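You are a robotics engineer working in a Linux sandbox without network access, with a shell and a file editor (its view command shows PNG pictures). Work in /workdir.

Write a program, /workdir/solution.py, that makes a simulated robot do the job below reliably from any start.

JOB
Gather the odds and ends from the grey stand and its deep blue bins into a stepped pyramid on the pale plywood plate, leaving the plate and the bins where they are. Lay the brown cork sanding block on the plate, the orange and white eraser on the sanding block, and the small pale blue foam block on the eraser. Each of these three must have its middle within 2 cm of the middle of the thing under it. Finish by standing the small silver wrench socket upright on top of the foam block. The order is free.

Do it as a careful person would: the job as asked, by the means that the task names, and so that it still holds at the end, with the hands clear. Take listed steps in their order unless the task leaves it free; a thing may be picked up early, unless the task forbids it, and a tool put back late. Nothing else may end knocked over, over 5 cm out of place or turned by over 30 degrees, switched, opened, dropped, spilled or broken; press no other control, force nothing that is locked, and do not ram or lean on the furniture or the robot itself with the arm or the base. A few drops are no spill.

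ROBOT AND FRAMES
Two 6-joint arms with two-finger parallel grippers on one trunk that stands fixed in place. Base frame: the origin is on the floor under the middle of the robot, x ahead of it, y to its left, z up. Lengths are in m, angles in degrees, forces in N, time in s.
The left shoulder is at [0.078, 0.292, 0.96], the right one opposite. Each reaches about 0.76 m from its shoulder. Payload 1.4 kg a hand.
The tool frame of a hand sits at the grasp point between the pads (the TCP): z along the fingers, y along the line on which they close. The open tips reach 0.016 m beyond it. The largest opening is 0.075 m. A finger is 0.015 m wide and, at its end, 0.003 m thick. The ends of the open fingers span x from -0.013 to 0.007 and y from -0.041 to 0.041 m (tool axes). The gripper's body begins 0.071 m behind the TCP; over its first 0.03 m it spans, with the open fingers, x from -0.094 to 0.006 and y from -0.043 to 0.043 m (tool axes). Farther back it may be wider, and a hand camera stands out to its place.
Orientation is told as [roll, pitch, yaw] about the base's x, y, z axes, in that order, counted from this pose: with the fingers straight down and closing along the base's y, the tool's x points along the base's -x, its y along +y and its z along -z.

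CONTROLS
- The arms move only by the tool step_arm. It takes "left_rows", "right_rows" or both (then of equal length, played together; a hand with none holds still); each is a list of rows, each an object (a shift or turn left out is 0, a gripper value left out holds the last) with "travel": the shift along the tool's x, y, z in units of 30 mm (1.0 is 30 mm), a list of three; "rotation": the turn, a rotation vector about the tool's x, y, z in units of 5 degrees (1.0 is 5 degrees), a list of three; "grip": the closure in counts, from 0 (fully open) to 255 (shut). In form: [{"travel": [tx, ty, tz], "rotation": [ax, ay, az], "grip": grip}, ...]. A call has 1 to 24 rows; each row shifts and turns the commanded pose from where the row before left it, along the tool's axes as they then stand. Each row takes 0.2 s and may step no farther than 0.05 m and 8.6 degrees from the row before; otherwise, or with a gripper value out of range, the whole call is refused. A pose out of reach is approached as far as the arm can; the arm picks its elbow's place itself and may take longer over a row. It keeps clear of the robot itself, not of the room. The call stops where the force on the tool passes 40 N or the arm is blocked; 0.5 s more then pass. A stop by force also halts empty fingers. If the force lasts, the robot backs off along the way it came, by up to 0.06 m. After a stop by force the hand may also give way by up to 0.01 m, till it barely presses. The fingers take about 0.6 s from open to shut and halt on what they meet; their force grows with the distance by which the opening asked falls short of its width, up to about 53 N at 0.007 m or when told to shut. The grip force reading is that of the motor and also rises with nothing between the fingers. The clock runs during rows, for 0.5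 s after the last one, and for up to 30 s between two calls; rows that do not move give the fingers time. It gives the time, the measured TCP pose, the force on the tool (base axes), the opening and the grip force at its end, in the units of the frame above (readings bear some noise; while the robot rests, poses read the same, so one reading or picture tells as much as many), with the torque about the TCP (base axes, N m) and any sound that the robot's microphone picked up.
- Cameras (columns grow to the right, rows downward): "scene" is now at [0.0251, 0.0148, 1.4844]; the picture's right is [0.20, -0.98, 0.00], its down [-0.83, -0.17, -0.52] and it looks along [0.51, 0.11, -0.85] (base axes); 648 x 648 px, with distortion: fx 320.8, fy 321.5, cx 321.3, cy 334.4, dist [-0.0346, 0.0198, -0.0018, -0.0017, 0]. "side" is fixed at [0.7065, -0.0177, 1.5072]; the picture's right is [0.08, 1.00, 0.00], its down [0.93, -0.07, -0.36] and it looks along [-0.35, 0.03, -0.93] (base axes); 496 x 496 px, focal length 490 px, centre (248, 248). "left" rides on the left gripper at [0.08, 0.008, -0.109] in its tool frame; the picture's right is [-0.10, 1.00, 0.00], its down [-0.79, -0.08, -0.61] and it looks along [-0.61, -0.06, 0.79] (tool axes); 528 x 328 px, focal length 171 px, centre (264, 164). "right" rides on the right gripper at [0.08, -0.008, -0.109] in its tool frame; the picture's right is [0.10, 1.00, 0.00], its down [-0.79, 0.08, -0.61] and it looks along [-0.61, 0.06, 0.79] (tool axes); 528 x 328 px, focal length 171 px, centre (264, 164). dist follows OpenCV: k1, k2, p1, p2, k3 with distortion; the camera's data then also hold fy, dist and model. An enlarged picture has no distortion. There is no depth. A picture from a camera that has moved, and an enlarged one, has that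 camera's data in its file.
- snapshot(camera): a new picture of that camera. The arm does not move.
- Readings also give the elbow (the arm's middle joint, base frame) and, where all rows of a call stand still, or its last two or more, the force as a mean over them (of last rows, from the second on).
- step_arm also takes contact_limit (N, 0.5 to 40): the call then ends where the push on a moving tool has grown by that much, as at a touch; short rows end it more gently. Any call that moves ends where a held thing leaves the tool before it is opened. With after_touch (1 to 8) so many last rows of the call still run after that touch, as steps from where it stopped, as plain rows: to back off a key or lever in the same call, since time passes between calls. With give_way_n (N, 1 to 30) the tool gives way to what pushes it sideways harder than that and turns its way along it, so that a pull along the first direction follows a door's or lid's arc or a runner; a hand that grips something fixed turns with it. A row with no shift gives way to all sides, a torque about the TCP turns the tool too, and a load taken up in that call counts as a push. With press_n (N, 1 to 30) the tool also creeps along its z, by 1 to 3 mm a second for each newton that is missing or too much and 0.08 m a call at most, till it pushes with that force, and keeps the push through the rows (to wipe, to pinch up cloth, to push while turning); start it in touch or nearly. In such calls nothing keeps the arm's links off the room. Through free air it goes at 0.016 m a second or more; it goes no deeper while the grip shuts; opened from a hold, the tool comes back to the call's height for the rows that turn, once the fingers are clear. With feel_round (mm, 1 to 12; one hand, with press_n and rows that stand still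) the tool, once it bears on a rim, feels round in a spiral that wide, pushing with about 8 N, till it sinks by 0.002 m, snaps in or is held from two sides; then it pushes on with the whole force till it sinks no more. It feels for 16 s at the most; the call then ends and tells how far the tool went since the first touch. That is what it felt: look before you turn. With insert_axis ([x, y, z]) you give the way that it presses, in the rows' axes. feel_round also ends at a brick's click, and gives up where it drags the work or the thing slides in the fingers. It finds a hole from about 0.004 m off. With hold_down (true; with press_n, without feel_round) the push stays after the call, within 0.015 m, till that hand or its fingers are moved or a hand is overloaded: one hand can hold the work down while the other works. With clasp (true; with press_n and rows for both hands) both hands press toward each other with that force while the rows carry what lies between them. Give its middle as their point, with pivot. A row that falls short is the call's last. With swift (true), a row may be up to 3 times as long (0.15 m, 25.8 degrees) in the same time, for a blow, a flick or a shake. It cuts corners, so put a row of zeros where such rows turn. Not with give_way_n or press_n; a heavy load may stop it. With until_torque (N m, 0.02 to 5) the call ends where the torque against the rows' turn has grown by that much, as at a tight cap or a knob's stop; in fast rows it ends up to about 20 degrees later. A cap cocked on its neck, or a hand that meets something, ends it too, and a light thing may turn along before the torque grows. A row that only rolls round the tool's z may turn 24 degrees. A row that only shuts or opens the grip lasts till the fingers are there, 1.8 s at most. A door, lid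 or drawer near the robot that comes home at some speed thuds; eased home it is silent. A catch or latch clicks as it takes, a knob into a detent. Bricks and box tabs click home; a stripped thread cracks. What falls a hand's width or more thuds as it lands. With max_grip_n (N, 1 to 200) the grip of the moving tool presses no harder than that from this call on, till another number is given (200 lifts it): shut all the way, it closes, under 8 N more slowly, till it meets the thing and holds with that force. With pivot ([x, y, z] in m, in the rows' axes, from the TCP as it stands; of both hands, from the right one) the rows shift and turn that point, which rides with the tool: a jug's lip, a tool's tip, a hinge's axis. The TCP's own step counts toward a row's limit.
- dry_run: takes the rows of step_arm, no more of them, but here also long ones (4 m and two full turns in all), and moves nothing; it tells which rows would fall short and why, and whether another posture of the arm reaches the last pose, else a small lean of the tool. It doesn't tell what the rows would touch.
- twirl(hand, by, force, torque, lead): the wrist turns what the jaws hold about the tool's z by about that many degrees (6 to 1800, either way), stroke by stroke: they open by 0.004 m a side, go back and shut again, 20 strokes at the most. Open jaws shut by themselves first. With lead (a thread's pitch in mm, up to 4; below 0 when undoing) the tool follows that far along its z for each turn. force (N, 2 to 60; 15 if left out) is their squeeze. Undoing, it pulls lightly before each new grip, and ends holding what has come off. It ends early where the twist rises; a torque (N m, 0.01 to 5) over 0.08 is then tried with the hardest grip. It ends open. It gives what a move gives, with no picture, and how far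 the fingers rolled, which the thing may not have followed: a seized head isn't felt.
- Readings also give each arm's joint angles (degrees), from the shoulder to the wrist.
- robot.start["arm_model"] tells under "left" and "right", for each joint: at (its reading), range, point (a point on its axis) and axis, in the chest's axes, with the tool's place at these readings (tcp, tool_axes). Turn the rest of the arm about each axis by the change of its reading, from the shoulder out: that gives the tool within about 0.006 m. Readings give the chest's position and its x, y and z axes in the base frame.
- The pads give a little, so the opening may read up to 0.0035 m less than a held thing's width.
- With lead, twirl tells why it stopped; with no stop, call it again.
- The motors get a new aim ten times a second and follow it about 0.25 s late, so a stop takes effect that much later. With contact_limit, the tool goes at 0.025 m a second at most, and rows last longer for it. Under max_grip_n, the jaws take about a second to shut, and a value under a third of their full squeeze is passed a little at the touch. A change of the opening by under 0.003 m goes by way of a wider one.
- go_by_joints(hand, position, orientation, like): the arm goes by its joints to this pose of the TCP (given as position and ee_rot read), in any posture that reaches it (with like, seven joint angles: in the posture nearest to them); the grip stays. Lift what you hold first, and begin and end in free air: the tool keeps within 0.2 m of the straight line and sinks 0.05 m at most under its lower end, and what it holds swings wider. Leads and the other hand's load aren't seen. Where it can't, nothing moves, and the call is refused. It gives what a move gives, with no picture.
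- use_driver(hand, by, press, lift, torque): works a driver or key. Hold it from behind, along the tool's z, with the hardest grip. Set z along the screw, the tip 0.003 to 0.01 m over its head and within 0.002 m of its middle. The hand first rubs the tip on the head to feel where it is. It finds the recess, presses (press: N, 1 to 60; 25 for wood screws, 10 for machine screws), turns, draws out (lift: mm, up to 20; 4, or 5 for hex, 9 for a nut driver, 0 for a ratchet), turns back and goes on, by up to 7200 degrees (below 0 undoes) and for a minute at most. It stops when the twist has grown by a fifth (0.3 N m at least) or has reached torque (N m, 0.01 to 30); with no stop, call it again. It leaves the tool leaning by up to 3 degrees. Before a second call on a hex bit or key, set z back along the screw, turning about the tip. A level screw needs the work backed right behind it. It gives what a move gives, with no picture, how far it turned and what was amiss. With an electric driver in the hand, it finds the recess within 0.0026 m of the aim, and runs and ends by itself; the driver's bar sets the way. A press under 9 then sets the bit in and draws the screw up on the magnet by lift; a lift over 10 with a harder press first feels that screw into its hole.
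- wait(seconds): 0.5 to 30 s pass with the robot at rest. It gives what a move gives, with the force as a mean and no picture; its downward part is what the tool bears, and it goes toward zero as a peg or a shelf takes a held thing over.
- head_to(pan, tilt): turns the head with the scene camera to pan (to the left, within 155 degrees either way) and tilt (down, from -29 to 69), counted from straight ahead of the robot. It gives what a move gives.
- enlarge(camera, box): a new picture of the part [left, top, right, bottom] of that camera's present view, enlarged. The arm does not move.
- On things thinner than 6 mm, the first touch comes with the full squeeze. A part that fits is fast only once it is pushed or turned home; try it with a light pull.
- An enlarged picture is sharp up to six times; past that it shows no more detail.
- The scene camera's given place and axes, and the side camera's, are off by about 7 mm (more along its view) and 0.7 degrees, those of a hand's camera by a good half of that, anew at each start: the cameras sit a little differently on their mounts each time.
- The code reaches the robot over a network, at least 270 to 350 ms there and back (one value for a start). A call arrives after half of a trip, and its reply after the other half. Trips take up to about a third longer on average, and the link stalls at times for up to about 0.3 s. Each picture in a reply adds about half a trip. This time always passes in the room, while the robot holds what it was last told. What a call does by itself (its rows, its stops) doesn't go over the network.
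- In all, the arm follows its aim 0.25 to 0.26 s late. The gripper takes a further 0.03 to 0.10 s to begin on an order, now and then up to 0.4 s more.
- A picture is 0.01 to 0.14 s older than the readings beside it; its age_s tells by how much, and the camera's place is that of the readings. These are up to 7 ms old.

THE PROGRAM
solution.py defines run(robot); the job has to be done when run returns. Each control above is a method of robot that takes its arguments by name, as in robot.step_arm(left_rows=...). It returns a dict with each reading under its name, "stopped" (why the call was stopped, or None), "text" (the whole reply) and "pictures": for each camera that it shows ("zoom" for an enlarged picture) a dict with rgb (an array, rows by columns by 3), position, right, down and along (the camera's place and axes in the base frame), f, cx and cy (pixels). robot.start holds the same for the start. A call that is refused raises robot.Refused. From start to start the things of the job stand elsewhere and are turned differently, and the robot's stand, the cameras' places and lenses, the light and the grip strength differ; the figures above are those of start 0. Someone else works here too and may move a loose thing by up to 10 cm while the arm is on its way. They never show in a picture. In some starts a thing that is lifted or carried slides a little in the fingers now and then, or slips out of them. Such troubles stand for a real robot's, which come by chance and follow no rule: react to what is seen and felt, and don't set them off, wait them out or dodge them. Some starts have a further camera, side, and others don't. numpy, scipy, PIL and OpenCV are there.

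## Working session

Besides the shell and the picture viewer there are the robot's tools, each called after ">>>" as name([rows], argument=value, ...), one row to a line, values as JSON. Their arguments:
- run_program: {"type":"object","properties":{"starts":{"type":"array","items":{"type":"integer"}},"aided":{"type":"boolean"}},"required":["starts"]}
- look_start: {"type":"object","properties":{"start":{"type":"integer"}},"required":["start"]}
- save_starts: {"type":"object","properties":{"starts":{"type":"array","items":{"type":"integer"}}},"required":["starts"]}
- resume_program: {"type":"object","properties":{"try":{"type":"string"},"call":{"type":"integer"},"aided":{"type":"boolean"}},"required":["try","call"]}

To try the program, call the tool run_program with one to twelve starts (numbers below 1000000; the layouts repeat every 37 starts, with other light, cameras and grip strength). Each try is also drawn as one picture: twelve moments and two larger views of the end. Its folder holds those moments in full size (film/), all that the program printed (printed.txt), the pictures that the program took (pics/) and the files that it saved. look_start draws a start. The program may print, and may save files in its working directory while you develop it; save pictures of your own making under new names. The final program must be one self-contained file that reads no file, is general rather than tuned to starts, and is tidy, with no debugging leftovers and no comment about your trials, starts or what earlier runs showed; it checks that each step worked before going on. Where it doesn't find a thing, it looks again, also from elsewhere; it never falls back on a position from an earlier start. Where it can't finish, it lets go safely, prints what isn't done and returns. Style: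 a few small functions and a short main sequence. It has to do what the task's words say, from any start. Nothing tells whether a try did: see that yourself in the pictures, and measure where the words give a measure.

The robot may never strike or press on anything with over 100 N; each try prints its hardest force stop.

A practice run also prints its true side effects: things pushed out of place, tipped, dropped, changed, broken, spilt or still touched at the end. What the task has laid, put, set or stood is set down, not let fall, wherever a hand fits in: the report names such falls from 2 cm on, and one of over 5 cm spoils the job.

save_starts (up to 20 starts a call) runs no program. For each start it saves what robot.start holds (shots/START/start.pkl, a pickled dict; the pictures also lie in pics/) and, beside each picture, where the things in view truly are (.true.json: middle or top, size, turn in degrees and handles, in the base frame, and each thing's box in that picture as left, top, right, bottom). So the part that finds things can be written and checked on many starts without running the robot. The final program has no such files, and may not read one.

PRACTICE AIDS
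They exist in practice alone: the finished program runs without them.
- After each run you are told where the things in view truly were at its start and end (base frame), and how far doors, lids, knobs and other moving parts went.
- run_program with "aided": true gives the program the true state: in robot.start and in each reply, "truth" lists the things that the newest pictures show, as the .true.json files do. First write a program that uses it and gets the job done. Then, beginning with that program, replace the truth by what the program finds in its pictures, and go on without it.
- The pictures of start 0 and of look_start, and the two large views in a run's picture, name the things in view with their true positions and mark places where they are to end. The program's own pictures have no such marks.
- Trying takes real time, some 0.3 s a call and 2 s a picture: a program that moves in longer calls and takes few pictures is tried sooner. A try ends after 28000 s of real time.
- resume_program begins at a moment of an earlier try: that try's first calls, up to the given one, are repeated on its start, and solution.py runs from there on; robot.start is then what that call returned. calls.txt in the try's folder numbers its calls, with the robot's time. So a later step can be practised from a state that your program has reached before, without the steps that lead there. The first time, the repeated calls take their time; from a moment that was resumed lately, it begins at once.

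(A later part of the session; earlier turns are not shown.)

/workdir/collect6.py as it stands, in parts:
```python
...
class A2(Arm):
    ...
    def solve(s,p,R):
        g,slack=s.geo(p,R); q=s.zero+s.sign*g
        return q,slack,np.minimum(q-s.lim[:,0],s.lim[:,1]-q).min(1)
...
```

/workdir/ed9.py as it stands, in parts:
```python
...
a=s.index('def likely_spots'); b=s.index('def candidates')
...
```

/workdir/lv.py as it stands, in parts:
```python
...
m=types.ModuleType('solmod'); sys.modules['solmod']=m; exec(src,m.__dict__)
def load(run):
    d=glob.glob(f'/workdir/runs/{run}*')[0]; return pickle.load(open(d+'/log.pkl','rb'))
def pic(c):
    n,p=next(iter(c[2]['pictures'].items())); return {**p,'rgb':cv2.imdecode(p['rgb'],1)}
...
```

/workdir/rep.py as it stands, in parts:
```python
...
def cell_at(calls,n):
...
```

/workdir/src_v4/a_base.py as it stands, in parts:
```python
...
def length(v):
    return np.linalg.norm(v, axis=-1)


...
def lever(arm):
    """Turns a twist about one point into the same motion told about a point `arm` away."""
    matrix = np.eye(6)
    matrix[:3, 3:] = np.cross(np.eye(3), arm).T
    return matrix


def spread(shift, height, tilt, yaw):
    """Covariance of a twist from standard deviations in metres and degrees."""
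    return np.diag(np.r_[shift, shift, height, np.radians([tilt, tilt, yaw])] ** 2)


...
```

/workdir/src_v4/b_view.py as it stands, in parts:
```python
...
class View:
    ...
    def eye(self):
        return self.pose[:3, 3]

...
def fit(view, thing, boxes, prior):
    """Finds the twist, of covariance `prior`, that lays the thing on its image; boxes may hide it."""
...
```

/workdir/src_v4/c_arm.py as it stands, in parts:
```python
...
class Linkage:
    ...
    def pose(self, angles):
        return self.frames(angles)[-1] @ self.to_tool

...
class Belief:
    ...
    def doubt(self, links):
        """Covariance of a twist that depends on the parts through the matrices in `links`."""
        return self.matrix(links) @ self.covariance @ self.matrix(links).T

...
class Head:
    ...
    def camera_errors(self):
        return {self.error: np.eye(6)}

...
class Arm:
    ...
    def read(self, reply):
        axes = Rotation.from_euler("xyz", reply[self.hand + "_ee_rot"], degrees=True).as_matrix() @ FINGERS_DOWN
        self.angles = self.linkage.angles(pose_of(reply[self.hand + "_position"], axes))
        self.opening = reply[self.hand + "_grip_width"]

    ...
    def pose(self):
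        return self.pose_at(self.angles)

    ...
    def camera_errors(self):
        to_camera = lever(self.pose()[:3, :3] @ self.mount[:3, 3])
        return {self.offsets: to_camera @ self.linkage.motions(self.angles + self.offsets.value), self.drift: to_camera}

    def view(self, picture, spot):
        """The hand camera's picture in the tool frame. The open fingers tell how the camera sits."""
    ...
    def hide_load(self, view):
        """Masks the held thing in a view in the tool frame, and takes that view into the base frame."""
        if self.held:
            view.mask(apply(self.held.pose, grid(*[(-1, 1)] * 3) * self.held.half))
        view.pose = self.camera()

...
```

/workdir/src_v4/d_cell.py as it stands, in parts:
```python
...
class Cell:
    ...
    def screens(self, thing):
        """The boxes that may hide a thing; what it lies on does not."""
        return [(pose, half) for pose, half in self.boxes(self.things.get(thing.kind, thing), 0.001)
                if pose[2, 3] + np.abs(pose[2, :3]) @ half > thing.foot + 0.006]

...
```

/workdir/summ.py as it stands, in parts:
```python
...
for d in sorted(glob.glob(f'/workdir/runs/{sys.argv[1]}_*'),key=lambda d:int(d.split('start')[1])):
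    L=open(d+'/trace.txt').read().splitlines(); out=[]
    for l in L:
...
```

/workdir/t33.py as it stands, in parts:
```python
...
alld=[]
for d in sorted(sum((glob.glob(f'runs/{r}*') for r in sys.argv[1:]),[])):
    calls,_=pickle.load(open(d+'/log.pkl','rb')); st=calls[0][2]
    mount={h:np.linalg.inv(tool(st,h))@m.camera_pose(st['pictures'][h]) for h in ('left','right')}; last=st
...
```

View /tmp/lv.png

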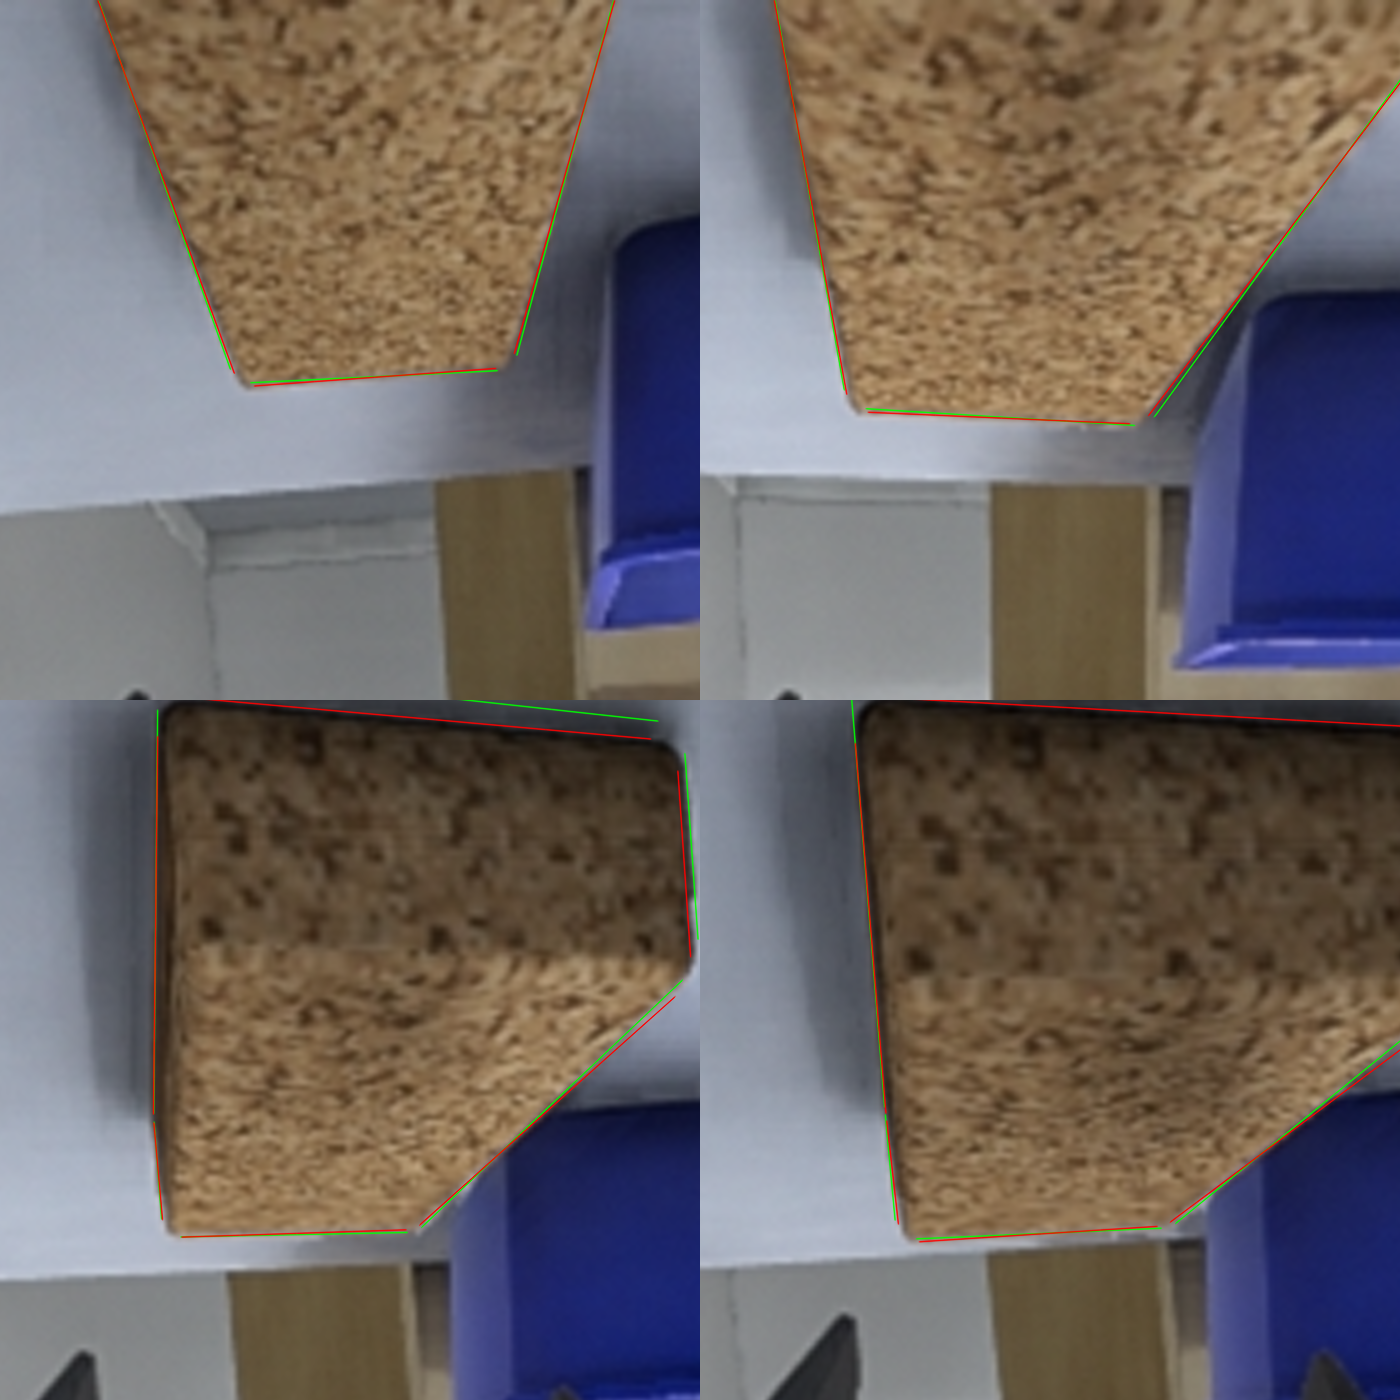

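```bash
cd /workdir && cat > t36.py <<'EOF'
# filter prior against a loosened one, on every look at the thing to be gripped
import sys,glob,re
from rep import *
np.set_printoptions(precision=1,suppress=True,linewidth=220)
rows=[]
for d in sorted(sum((glob.glob(f'runs/{r}*') for r in sys.argv[2:]),[])):
    calls,_=pickle.load(open(d+'/log.pkl','rb')); kind=None; L=open(d+'/trace.txt').read().splitlines(); seq=[]
    for l in L:
        if ' PICK ' in l: kind=l.split('PICK ')[1].split()[0]; seq=[]
        elif 'TROUBLE' in l or ' PLACE ' in l: kind=None
        elif kind and ' look ' in l:
            n=int(l[1:l.index(']')].split()[0]); cell,arm=cell_at(calls,n)
            if kind not in cell.things: continue
            th=cell.things[kind]; v=arm.view(pic(calls[n]),cell.things['plate'].middle); arm.hide_load(v)
            links = {part: -m.lever(th.middle - v.eye) @ link for part, link in arm.camera_errors().items()}; links[th]=np.eye(6)
            prior = cell.belief.doubt(links) + m.spread(0.0007, 0.0007, 0.3, 0.4); B=cell.screens(th)
            f=m.fit(v,th,B,prior); W=prior+links[arm.drift]@m.spread(.005,.005,2,1)@links[arm.drift].T; g=m.fit(v,th,B,W)
            rows.append((d[5:],n,kind,m.length(th.middle-v.eye),f.contrast,f.strength,g.contrast,g.strength,g.twist-f.twist,f.twist@np.linalg.solve(prior,f.twist),g.twist@np.linalg.solve(prior,g.twist),arm.pose()[:3,:3]))
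    if len(rows)>900: break
pickle.dump(rows,open(sys.argv[1],'wb'))
EOF
(python t36.py /tmp/a.pkl 021 020 014_start2 & python t36.py /tmp/b.pkl 017_start1 017_start2[5-9] 014_start1 012; wait); cat > t37.py <<'EOF'
import pickle,numpy as np
np.set_printoptions(precision=1,suppress=True,linewidth=220)
R=pickle.load(open('/tmp/a.pkl','rb'))+pickle.load(open('/tmp/b.pkl','rb'))
for k in ('block','eraser','foam','socket'):
    r=[x for x in R if x[2]==k and x[5]>.3]; ds=np.array([x[7]-x[5] for x in r]); dp=np.array([x[8][:3]@x[11] for x in r])*1000; da=np.degrees([np.linalg.norm(x[8][3:]) for x in r])
    print(k,len(r),'ds pct',np.percentile(ds*100,[2,10,50,90,98]),'shift(tool) med',np.median(dp,0),'sd',dp.std(0),'|shift| pct',np.percentile(np.linalg.norm(dp,axis=1),[50,90,98]),'turn',np.percentile(da,[50,90,98]),'chi',np.percentile([x[9] for x in r],[50,90,98]))
    for x in r:
        if x[7]-x[5]>.035: print('    ',x[0],x[1],f'd{x[3]:.2f} {x[4]:.2f}/{x[5]:.2f} -> {x[6]:.2f}/{x[7]:.2f}',x[8][:3]*1000,np.degrees(x[8][3:]),f'chi {x[9]:.0f} {x[10]:.0f}')
EOF
python t37.py
```

```text
block 238 ds pct [-6.  -0.2  0.   4.1 15.7] shift(tool) med [-0. -0.  0.] sd [2.  0.7 1.6] |shift| pct [0.3 3.5 8.9] turn [0.4 1.1 2. ] chi [ 1.7  7.1 20.2]
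     014_start21 27 d0.15 0.99/0.68 -> 0.99/0.72 [-0.4  0.   0.3] [-0.5  0.3 -0.2] chi 1 3
     014_start23 15 d0.15 0.89/0.65 -> 0.89/0.69 [-0.9  0.1  0.3] [-0.2  0.3 -0. ] chi 1 2
     014_start25 96 d0.19 1.00/0.64 -> 0.99/0.67 [-0.1  0.1  0.1] [-0.   0.3 -0. ] chi 0 1
     014_start25 106 d0.18 0.98/0.58 -> 0.98/0.62 [ 2.7 -3.3 -0.2] [-0.1 -0.1  0.1] chi 21 39
     014_start25 112 d0.18 0.87/0.50 -> 1.00/0.62 [ 6.4 -6.3  0.6] [ 0.5 -0.4  0. ] chi 41 73
     014_start25 126 d0.18 0.76/0.44 -> 0.99/0.66 [  9.7 -12.4  -0.3] [ 0.2  0.5 -0.5] chi 55 158
     014_start25 211 d0.24 1.00/0.62 -> 1.00/0.67 [ 3.4  1.7 -3.6] [ 2.1 -0.9 -1.2] chi 9 29
     014_start25 213 d0.24 0.98/0.58 -> 0.99/0.67 [ 3.1  1.8 -4.9] [ 1.3 -0.1 -1.1] chi 2 26
     014_start25 215 d0.25 1.00/0.58 -> 1.00/0.67 [ 2.5  1.3 -3.5] [ 1.3 -0.1 -1.3] chi 3 30
     014_start25 229 d0.28 0.97/0.58 -> 0.98/0.66 [ 0.1  1.2 -2.9] [ 0.8 -0.7  0. ] chi 14 25
     014_start25 240 d0.28 1.00/0.55 -> 1.00/0.71 [-0.5  3.8 -7.5] [0.1 0.3 0.1] chi 1 24
     014_start25 249 d0.28 1.00/0.55 -> 1.00/0.63 [-0.2  6.3  3.4] [ 1.7 -0.7  1.6] chi 5 23
     014_start25 251 d0.28 0.99/0.54 -> 1.00/0.71 [-1.2  8.6  3.2] [ 1.6 -0.4  1.8] chi 2 49
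     014_start25 253 d0.28 0.98/0.62 -> 1.00/0.71 [-2.   7.5  2.6] [ 1.3 -0.1  1.1] chi 1 57
     014_start25 258 d0.28 0.98/0.50 -> 1.00/0.66 [ 1.6  2.9 -4.9] [ 0.7 -0.8  0.3] chi 17 40
     014_start25 267 d0.28 0.99/0.40 -> 1.00/0.66 [  2.8   9.8 -13.1] [ 0.9 -0.7 -0.6] chi 6 35
     014_start25 269 d0.28 0.99/0.55 -> 1.00/0.66 [ -0.9   9.  -13.4] [ 0.4  0.4 -0.3] chi 10 65
     014_start25 280 d0.28 0.99/0.60 -> 1.00/0.70 [1.5 8.1 3.4] [ 1.7 -0.5 -0.1] chi 0 54
     014_start25 282 d0.28 1.00/0.52 -> 1.00/0.70 [1.5 7.5 3.5] [ 1.7 -0.4 -0.2] chi 0 54
     020_start31 31 d0.15 0.86/0.65 -> 0.86/0.69 [-1.3  0.1  0.3] [-0.1  0.4  0.2] chi 2 5
     020_start32 19 d0.15 0.99/0.68 -> 0.99/0.73 [-0.9  0.1  0.7] [-0.7  0.5 -0.2] chi 1 6
     021_start31 28 d0.15 0.86/0.65 -> 0.85/0.69 [-1.8  0.8  0.4] [-0.4  0.6 -0.4] chi 2 6
     021_start35 23 d0.16 0.93/0.68 -> 0.93/0.72 [1.6 0.1 0.2] [-0.7  1.1  0. ] chi 9 19
     021_start35 27 d0.14 0.80/0.61 -> 0.90/0.73 [5.1 0.3 0.1] [-1.1  1.5  0.1] chi 5 23
     021_start35 37 d0.18 0.98/0.68 -> 1.00/0.72 [-0.2  0.   0.1] [-0.5  0.2 -0. ] chi 7 9
     021_start35 44 d0.16 0.74/0.62 -> 0.78/0.71 [4.3 0.8 0.4] [-0.9  0.6 -0. ] chi 6 20
     021_start35 76 d0.15 1.00/0.70 -> 1.00/0.74 [0.2 1.2 0.5] [-1.2 -0.4  0. ] chi 2 11
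     012_start15 16 d0.16 1.00/0.67 -> 0.98/0.71 [-0.6  0.1  0.4] [-0.7  0.3 -0.2] chi 1 5
     012_start7 16 d0.14 1.00/0.71 -> 1.00/0.75 [-0.   0.   0.2] [0.1 0.5 0.1] chi 3 4
     012_start8 15 d0.16 0.73/0.52 -> 0.72/0.56 [-0.7  1.1  0.2] [-0.3  0.1 -0.4] chi 0 1
     014_start16 24 d0.15 0.98/0.69 -> 0.97/0.73 [-0.4  0.1  0.2] [-0.5  0.2 -0.2] chi 1 2
     014_start18 18 d0.16 0.82/0.60 -> 0.81/0.64 [-0.8 -0.2  0.2] [0.2 0.3 0.2] chi 1 2
eraser 64 ds pct [-43.2  -1.7   0.    1.1   7.6] shift(tool) med [ 0.3  0.  -0.7] sd [1.2 0.6 2. ] |shift| pct [1.6 3.9 5.6] turn [0.6 1.7 2. ] chi [ 0.7  3.8 27.6]
     012_start7 32 d0.25 1.00/0.72 -> 1.00/0.83 [-0.7  0.6  2.7] [-0.8 -0.8 -0.2] chi 1 6
     017_start18 69 d0.15 0.83/0.60 -> 0.83/0.64 [ 1.   2.6 -3.5] [ 1.7 -1.   0.1] chi 0 13
     017_start18 111 d0.20 0.99/0.59 -> 1.00/0.68 [ 1.9  2.2 -4.4] [ 1.9 -0.3  0.6] chi 35 50
     017_start18 117 d0.17 1.00/0.62 -> 1.00/0.66 [ 1.6  1.2 -2.2] [ 0.5 -1.5 -0. ] chi 4 16
     017_start18 119 d0.15 1.00/0.59 -> 1.00/0.64 [ 1.6  1.2 -1.9] [ 0.4 -1.6 -0.1] chi 5 19
foam 161 ds pct [-19.1  -0.3   0.    1.1  11.9] shift(tool) med [-0.2 -0.   0.2] sd [1.5 0.2 1.7] |shift| pct [0.6 2.6 9.3] turn [0.7 1.2 1.8] chi [0.5 2.4 4. ]
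     014_start21 83 d0.21 0.73/0.46 -> 0.78/0.50 [ 0.5  1.6 -2.2] [ 1.6 -0.3  0.4] chi 0 11
     020_start20 74 d0.14 1.00/0.59 -> 1.00/0.66 [-0.   0.1  1.5] [-0.5 -0.1 -0. ] chi 0 3
     020_start31 73 d0.20 0.76/0.57 -> 0.85/0.63 [-0.   0.5 -0.8] [ 0.9 -0.4  0. ] chi 0 5
     021_start31 87 d0.15 0.97/0.65 -> 0.98/0.74 [ 1.   0.3 -2. ] [ 0.7 -1.8 -0.1] chi 1 19
     021_start34 57 d0.21 0.79/0.60 -> 0.84/0.64 [ 0.4  0.8 -1.5] [ 1.1 -0.4  0.6] chi 0 5
     012_start6 153 d0.20 1.00/0.64 -> 1.00/0.70 [-2.   0.9  5.8] [-0.  -0.3  0.5] chi 5 18
     012_start6 156 d0.17 1.00/0.51 -> 1.00/0.70 [-2.5  1.5  7. ] [-0.2 -0.8  0.3] chi 2 32
     012_start6 159 d0.14 1.00/0.51 -> 1.00/0.68 [-4.3  1.5  8.6] [-0.7 -0.8 -0.4] chi 4 63
     017_start11 217 d0.18 0.84/0.48 -> 0.88/0.61 [ 1.9  3.7 -5.4] [ 1.4 -0.1 -0.4] chi 2 28
     017_start11 219 d0.15 0.84/0.44 -> 0.86/0.59 [ 1.   4.5 -4.8] [ 1.1 -0.3  0.1] chi 2 30
socket 127 ds pct [-23.1  -5.7   0.    4.2   6.2] shift(tool) med [-0.6  0.   1.1] sd [1.6 1.7 2.6] |shift| pct [ 1.6  4.1 13.4] turn [1.2 2.1 3.3] chi [1.2 3.2 5.5]
     014_start22 140 d0.20 0.87/0.45 -> 0.87/0.50 [ 1.1  0.1 -2.8] [ 0.5  0.6 -0.3] chi 2 6
     014_start22 146 d0.14 0.50/0.52 -> 0.43/0.58 [-0.7 -0.1  2.2] [-1.5  0.   0. ] chi 3 13
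     014_start23 81 d0.19 1.95/0.40 -> 1.97/0.45 [ 2.  -0.1 -3.9] [-0.1  1.9 -0.1] chi 5 20
     014_start23 84 d0.17 2.17/0.46 -> 2.17/0.53 [ 0.9  0.  -1.4] [-0.6  1.6 -0.1] chi 1 11
     014_start24 139 d0.19 0.78/0.45 -> 0.78/0.52 [-0.8 -0.4  0.7] [-0.9  1.6  0.4] chi 1 12
     020_start30 94 d0.19 0.65/0.54 -> 0.66/0.58 [ 0.2  0.  -0.2] [0.3 0.6 0. ] chi 3 5
     020_start31 103 d0.17 0.79/0.53 -> 0.79/0.59 [ 0.7  0.2 -0.7] [-1.   1.8  0.1] chi 2 17
     020_start31 106 d0.16 0.86/0.54 -> 0.86/0.60 [-3.5 -1.7  1.5] [-2.8  2.7  2.2] chi 1 50
     021_start44 98 d0.15 0.50/0.55 -> 0.50/0.59 [ 1.6 -2.6 -3. ] [-1.1  0.7 -0. ] chi 1 18
     012_start12 99 d0.18 0.56/0.53 -> 0.56/0.58 [ 0.6  0.1 -0.7] [-0.9  0.9  0. ] chi 0 7
     012_start4 92 d0.19 0.83/0.44 -> 0.83/0.49 [ 1.1 -0.  -2.3] [1.6 0.6 0.6] chi 5 7
     017_start11 233 d0.22 0.65/0.46 -> 0.68/0.51 [ 0.9  0.3 -1.8] [-0.7  0.8 -0.1] chi 0 6
     017_start11 235 d0.20 0.60/0.53 -> 0.66/0.58 [-0.6 -0.6  0.8] [-1.6  0.9  0.1] chi 2 17
     017_start11 237 d0.18 0.68/0.47 -> 0.79/0.54 [ 0.4  0.6 -1.2] [-1.   1.5 -0. ] chi 3 18
     017_start28 91 d0.18 0.84/0.44 -> 0.84/0.50 [ 2.3  0.4 -3.2] [-0.1  2.1  0. ] chi 3 20
     017_start29 84 d0.15 1.04/0.50 -> 1.14/0.54 [-1.2 -0.3  1.6] [ 0.2 -0.4  0.7] chi 1 3
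```

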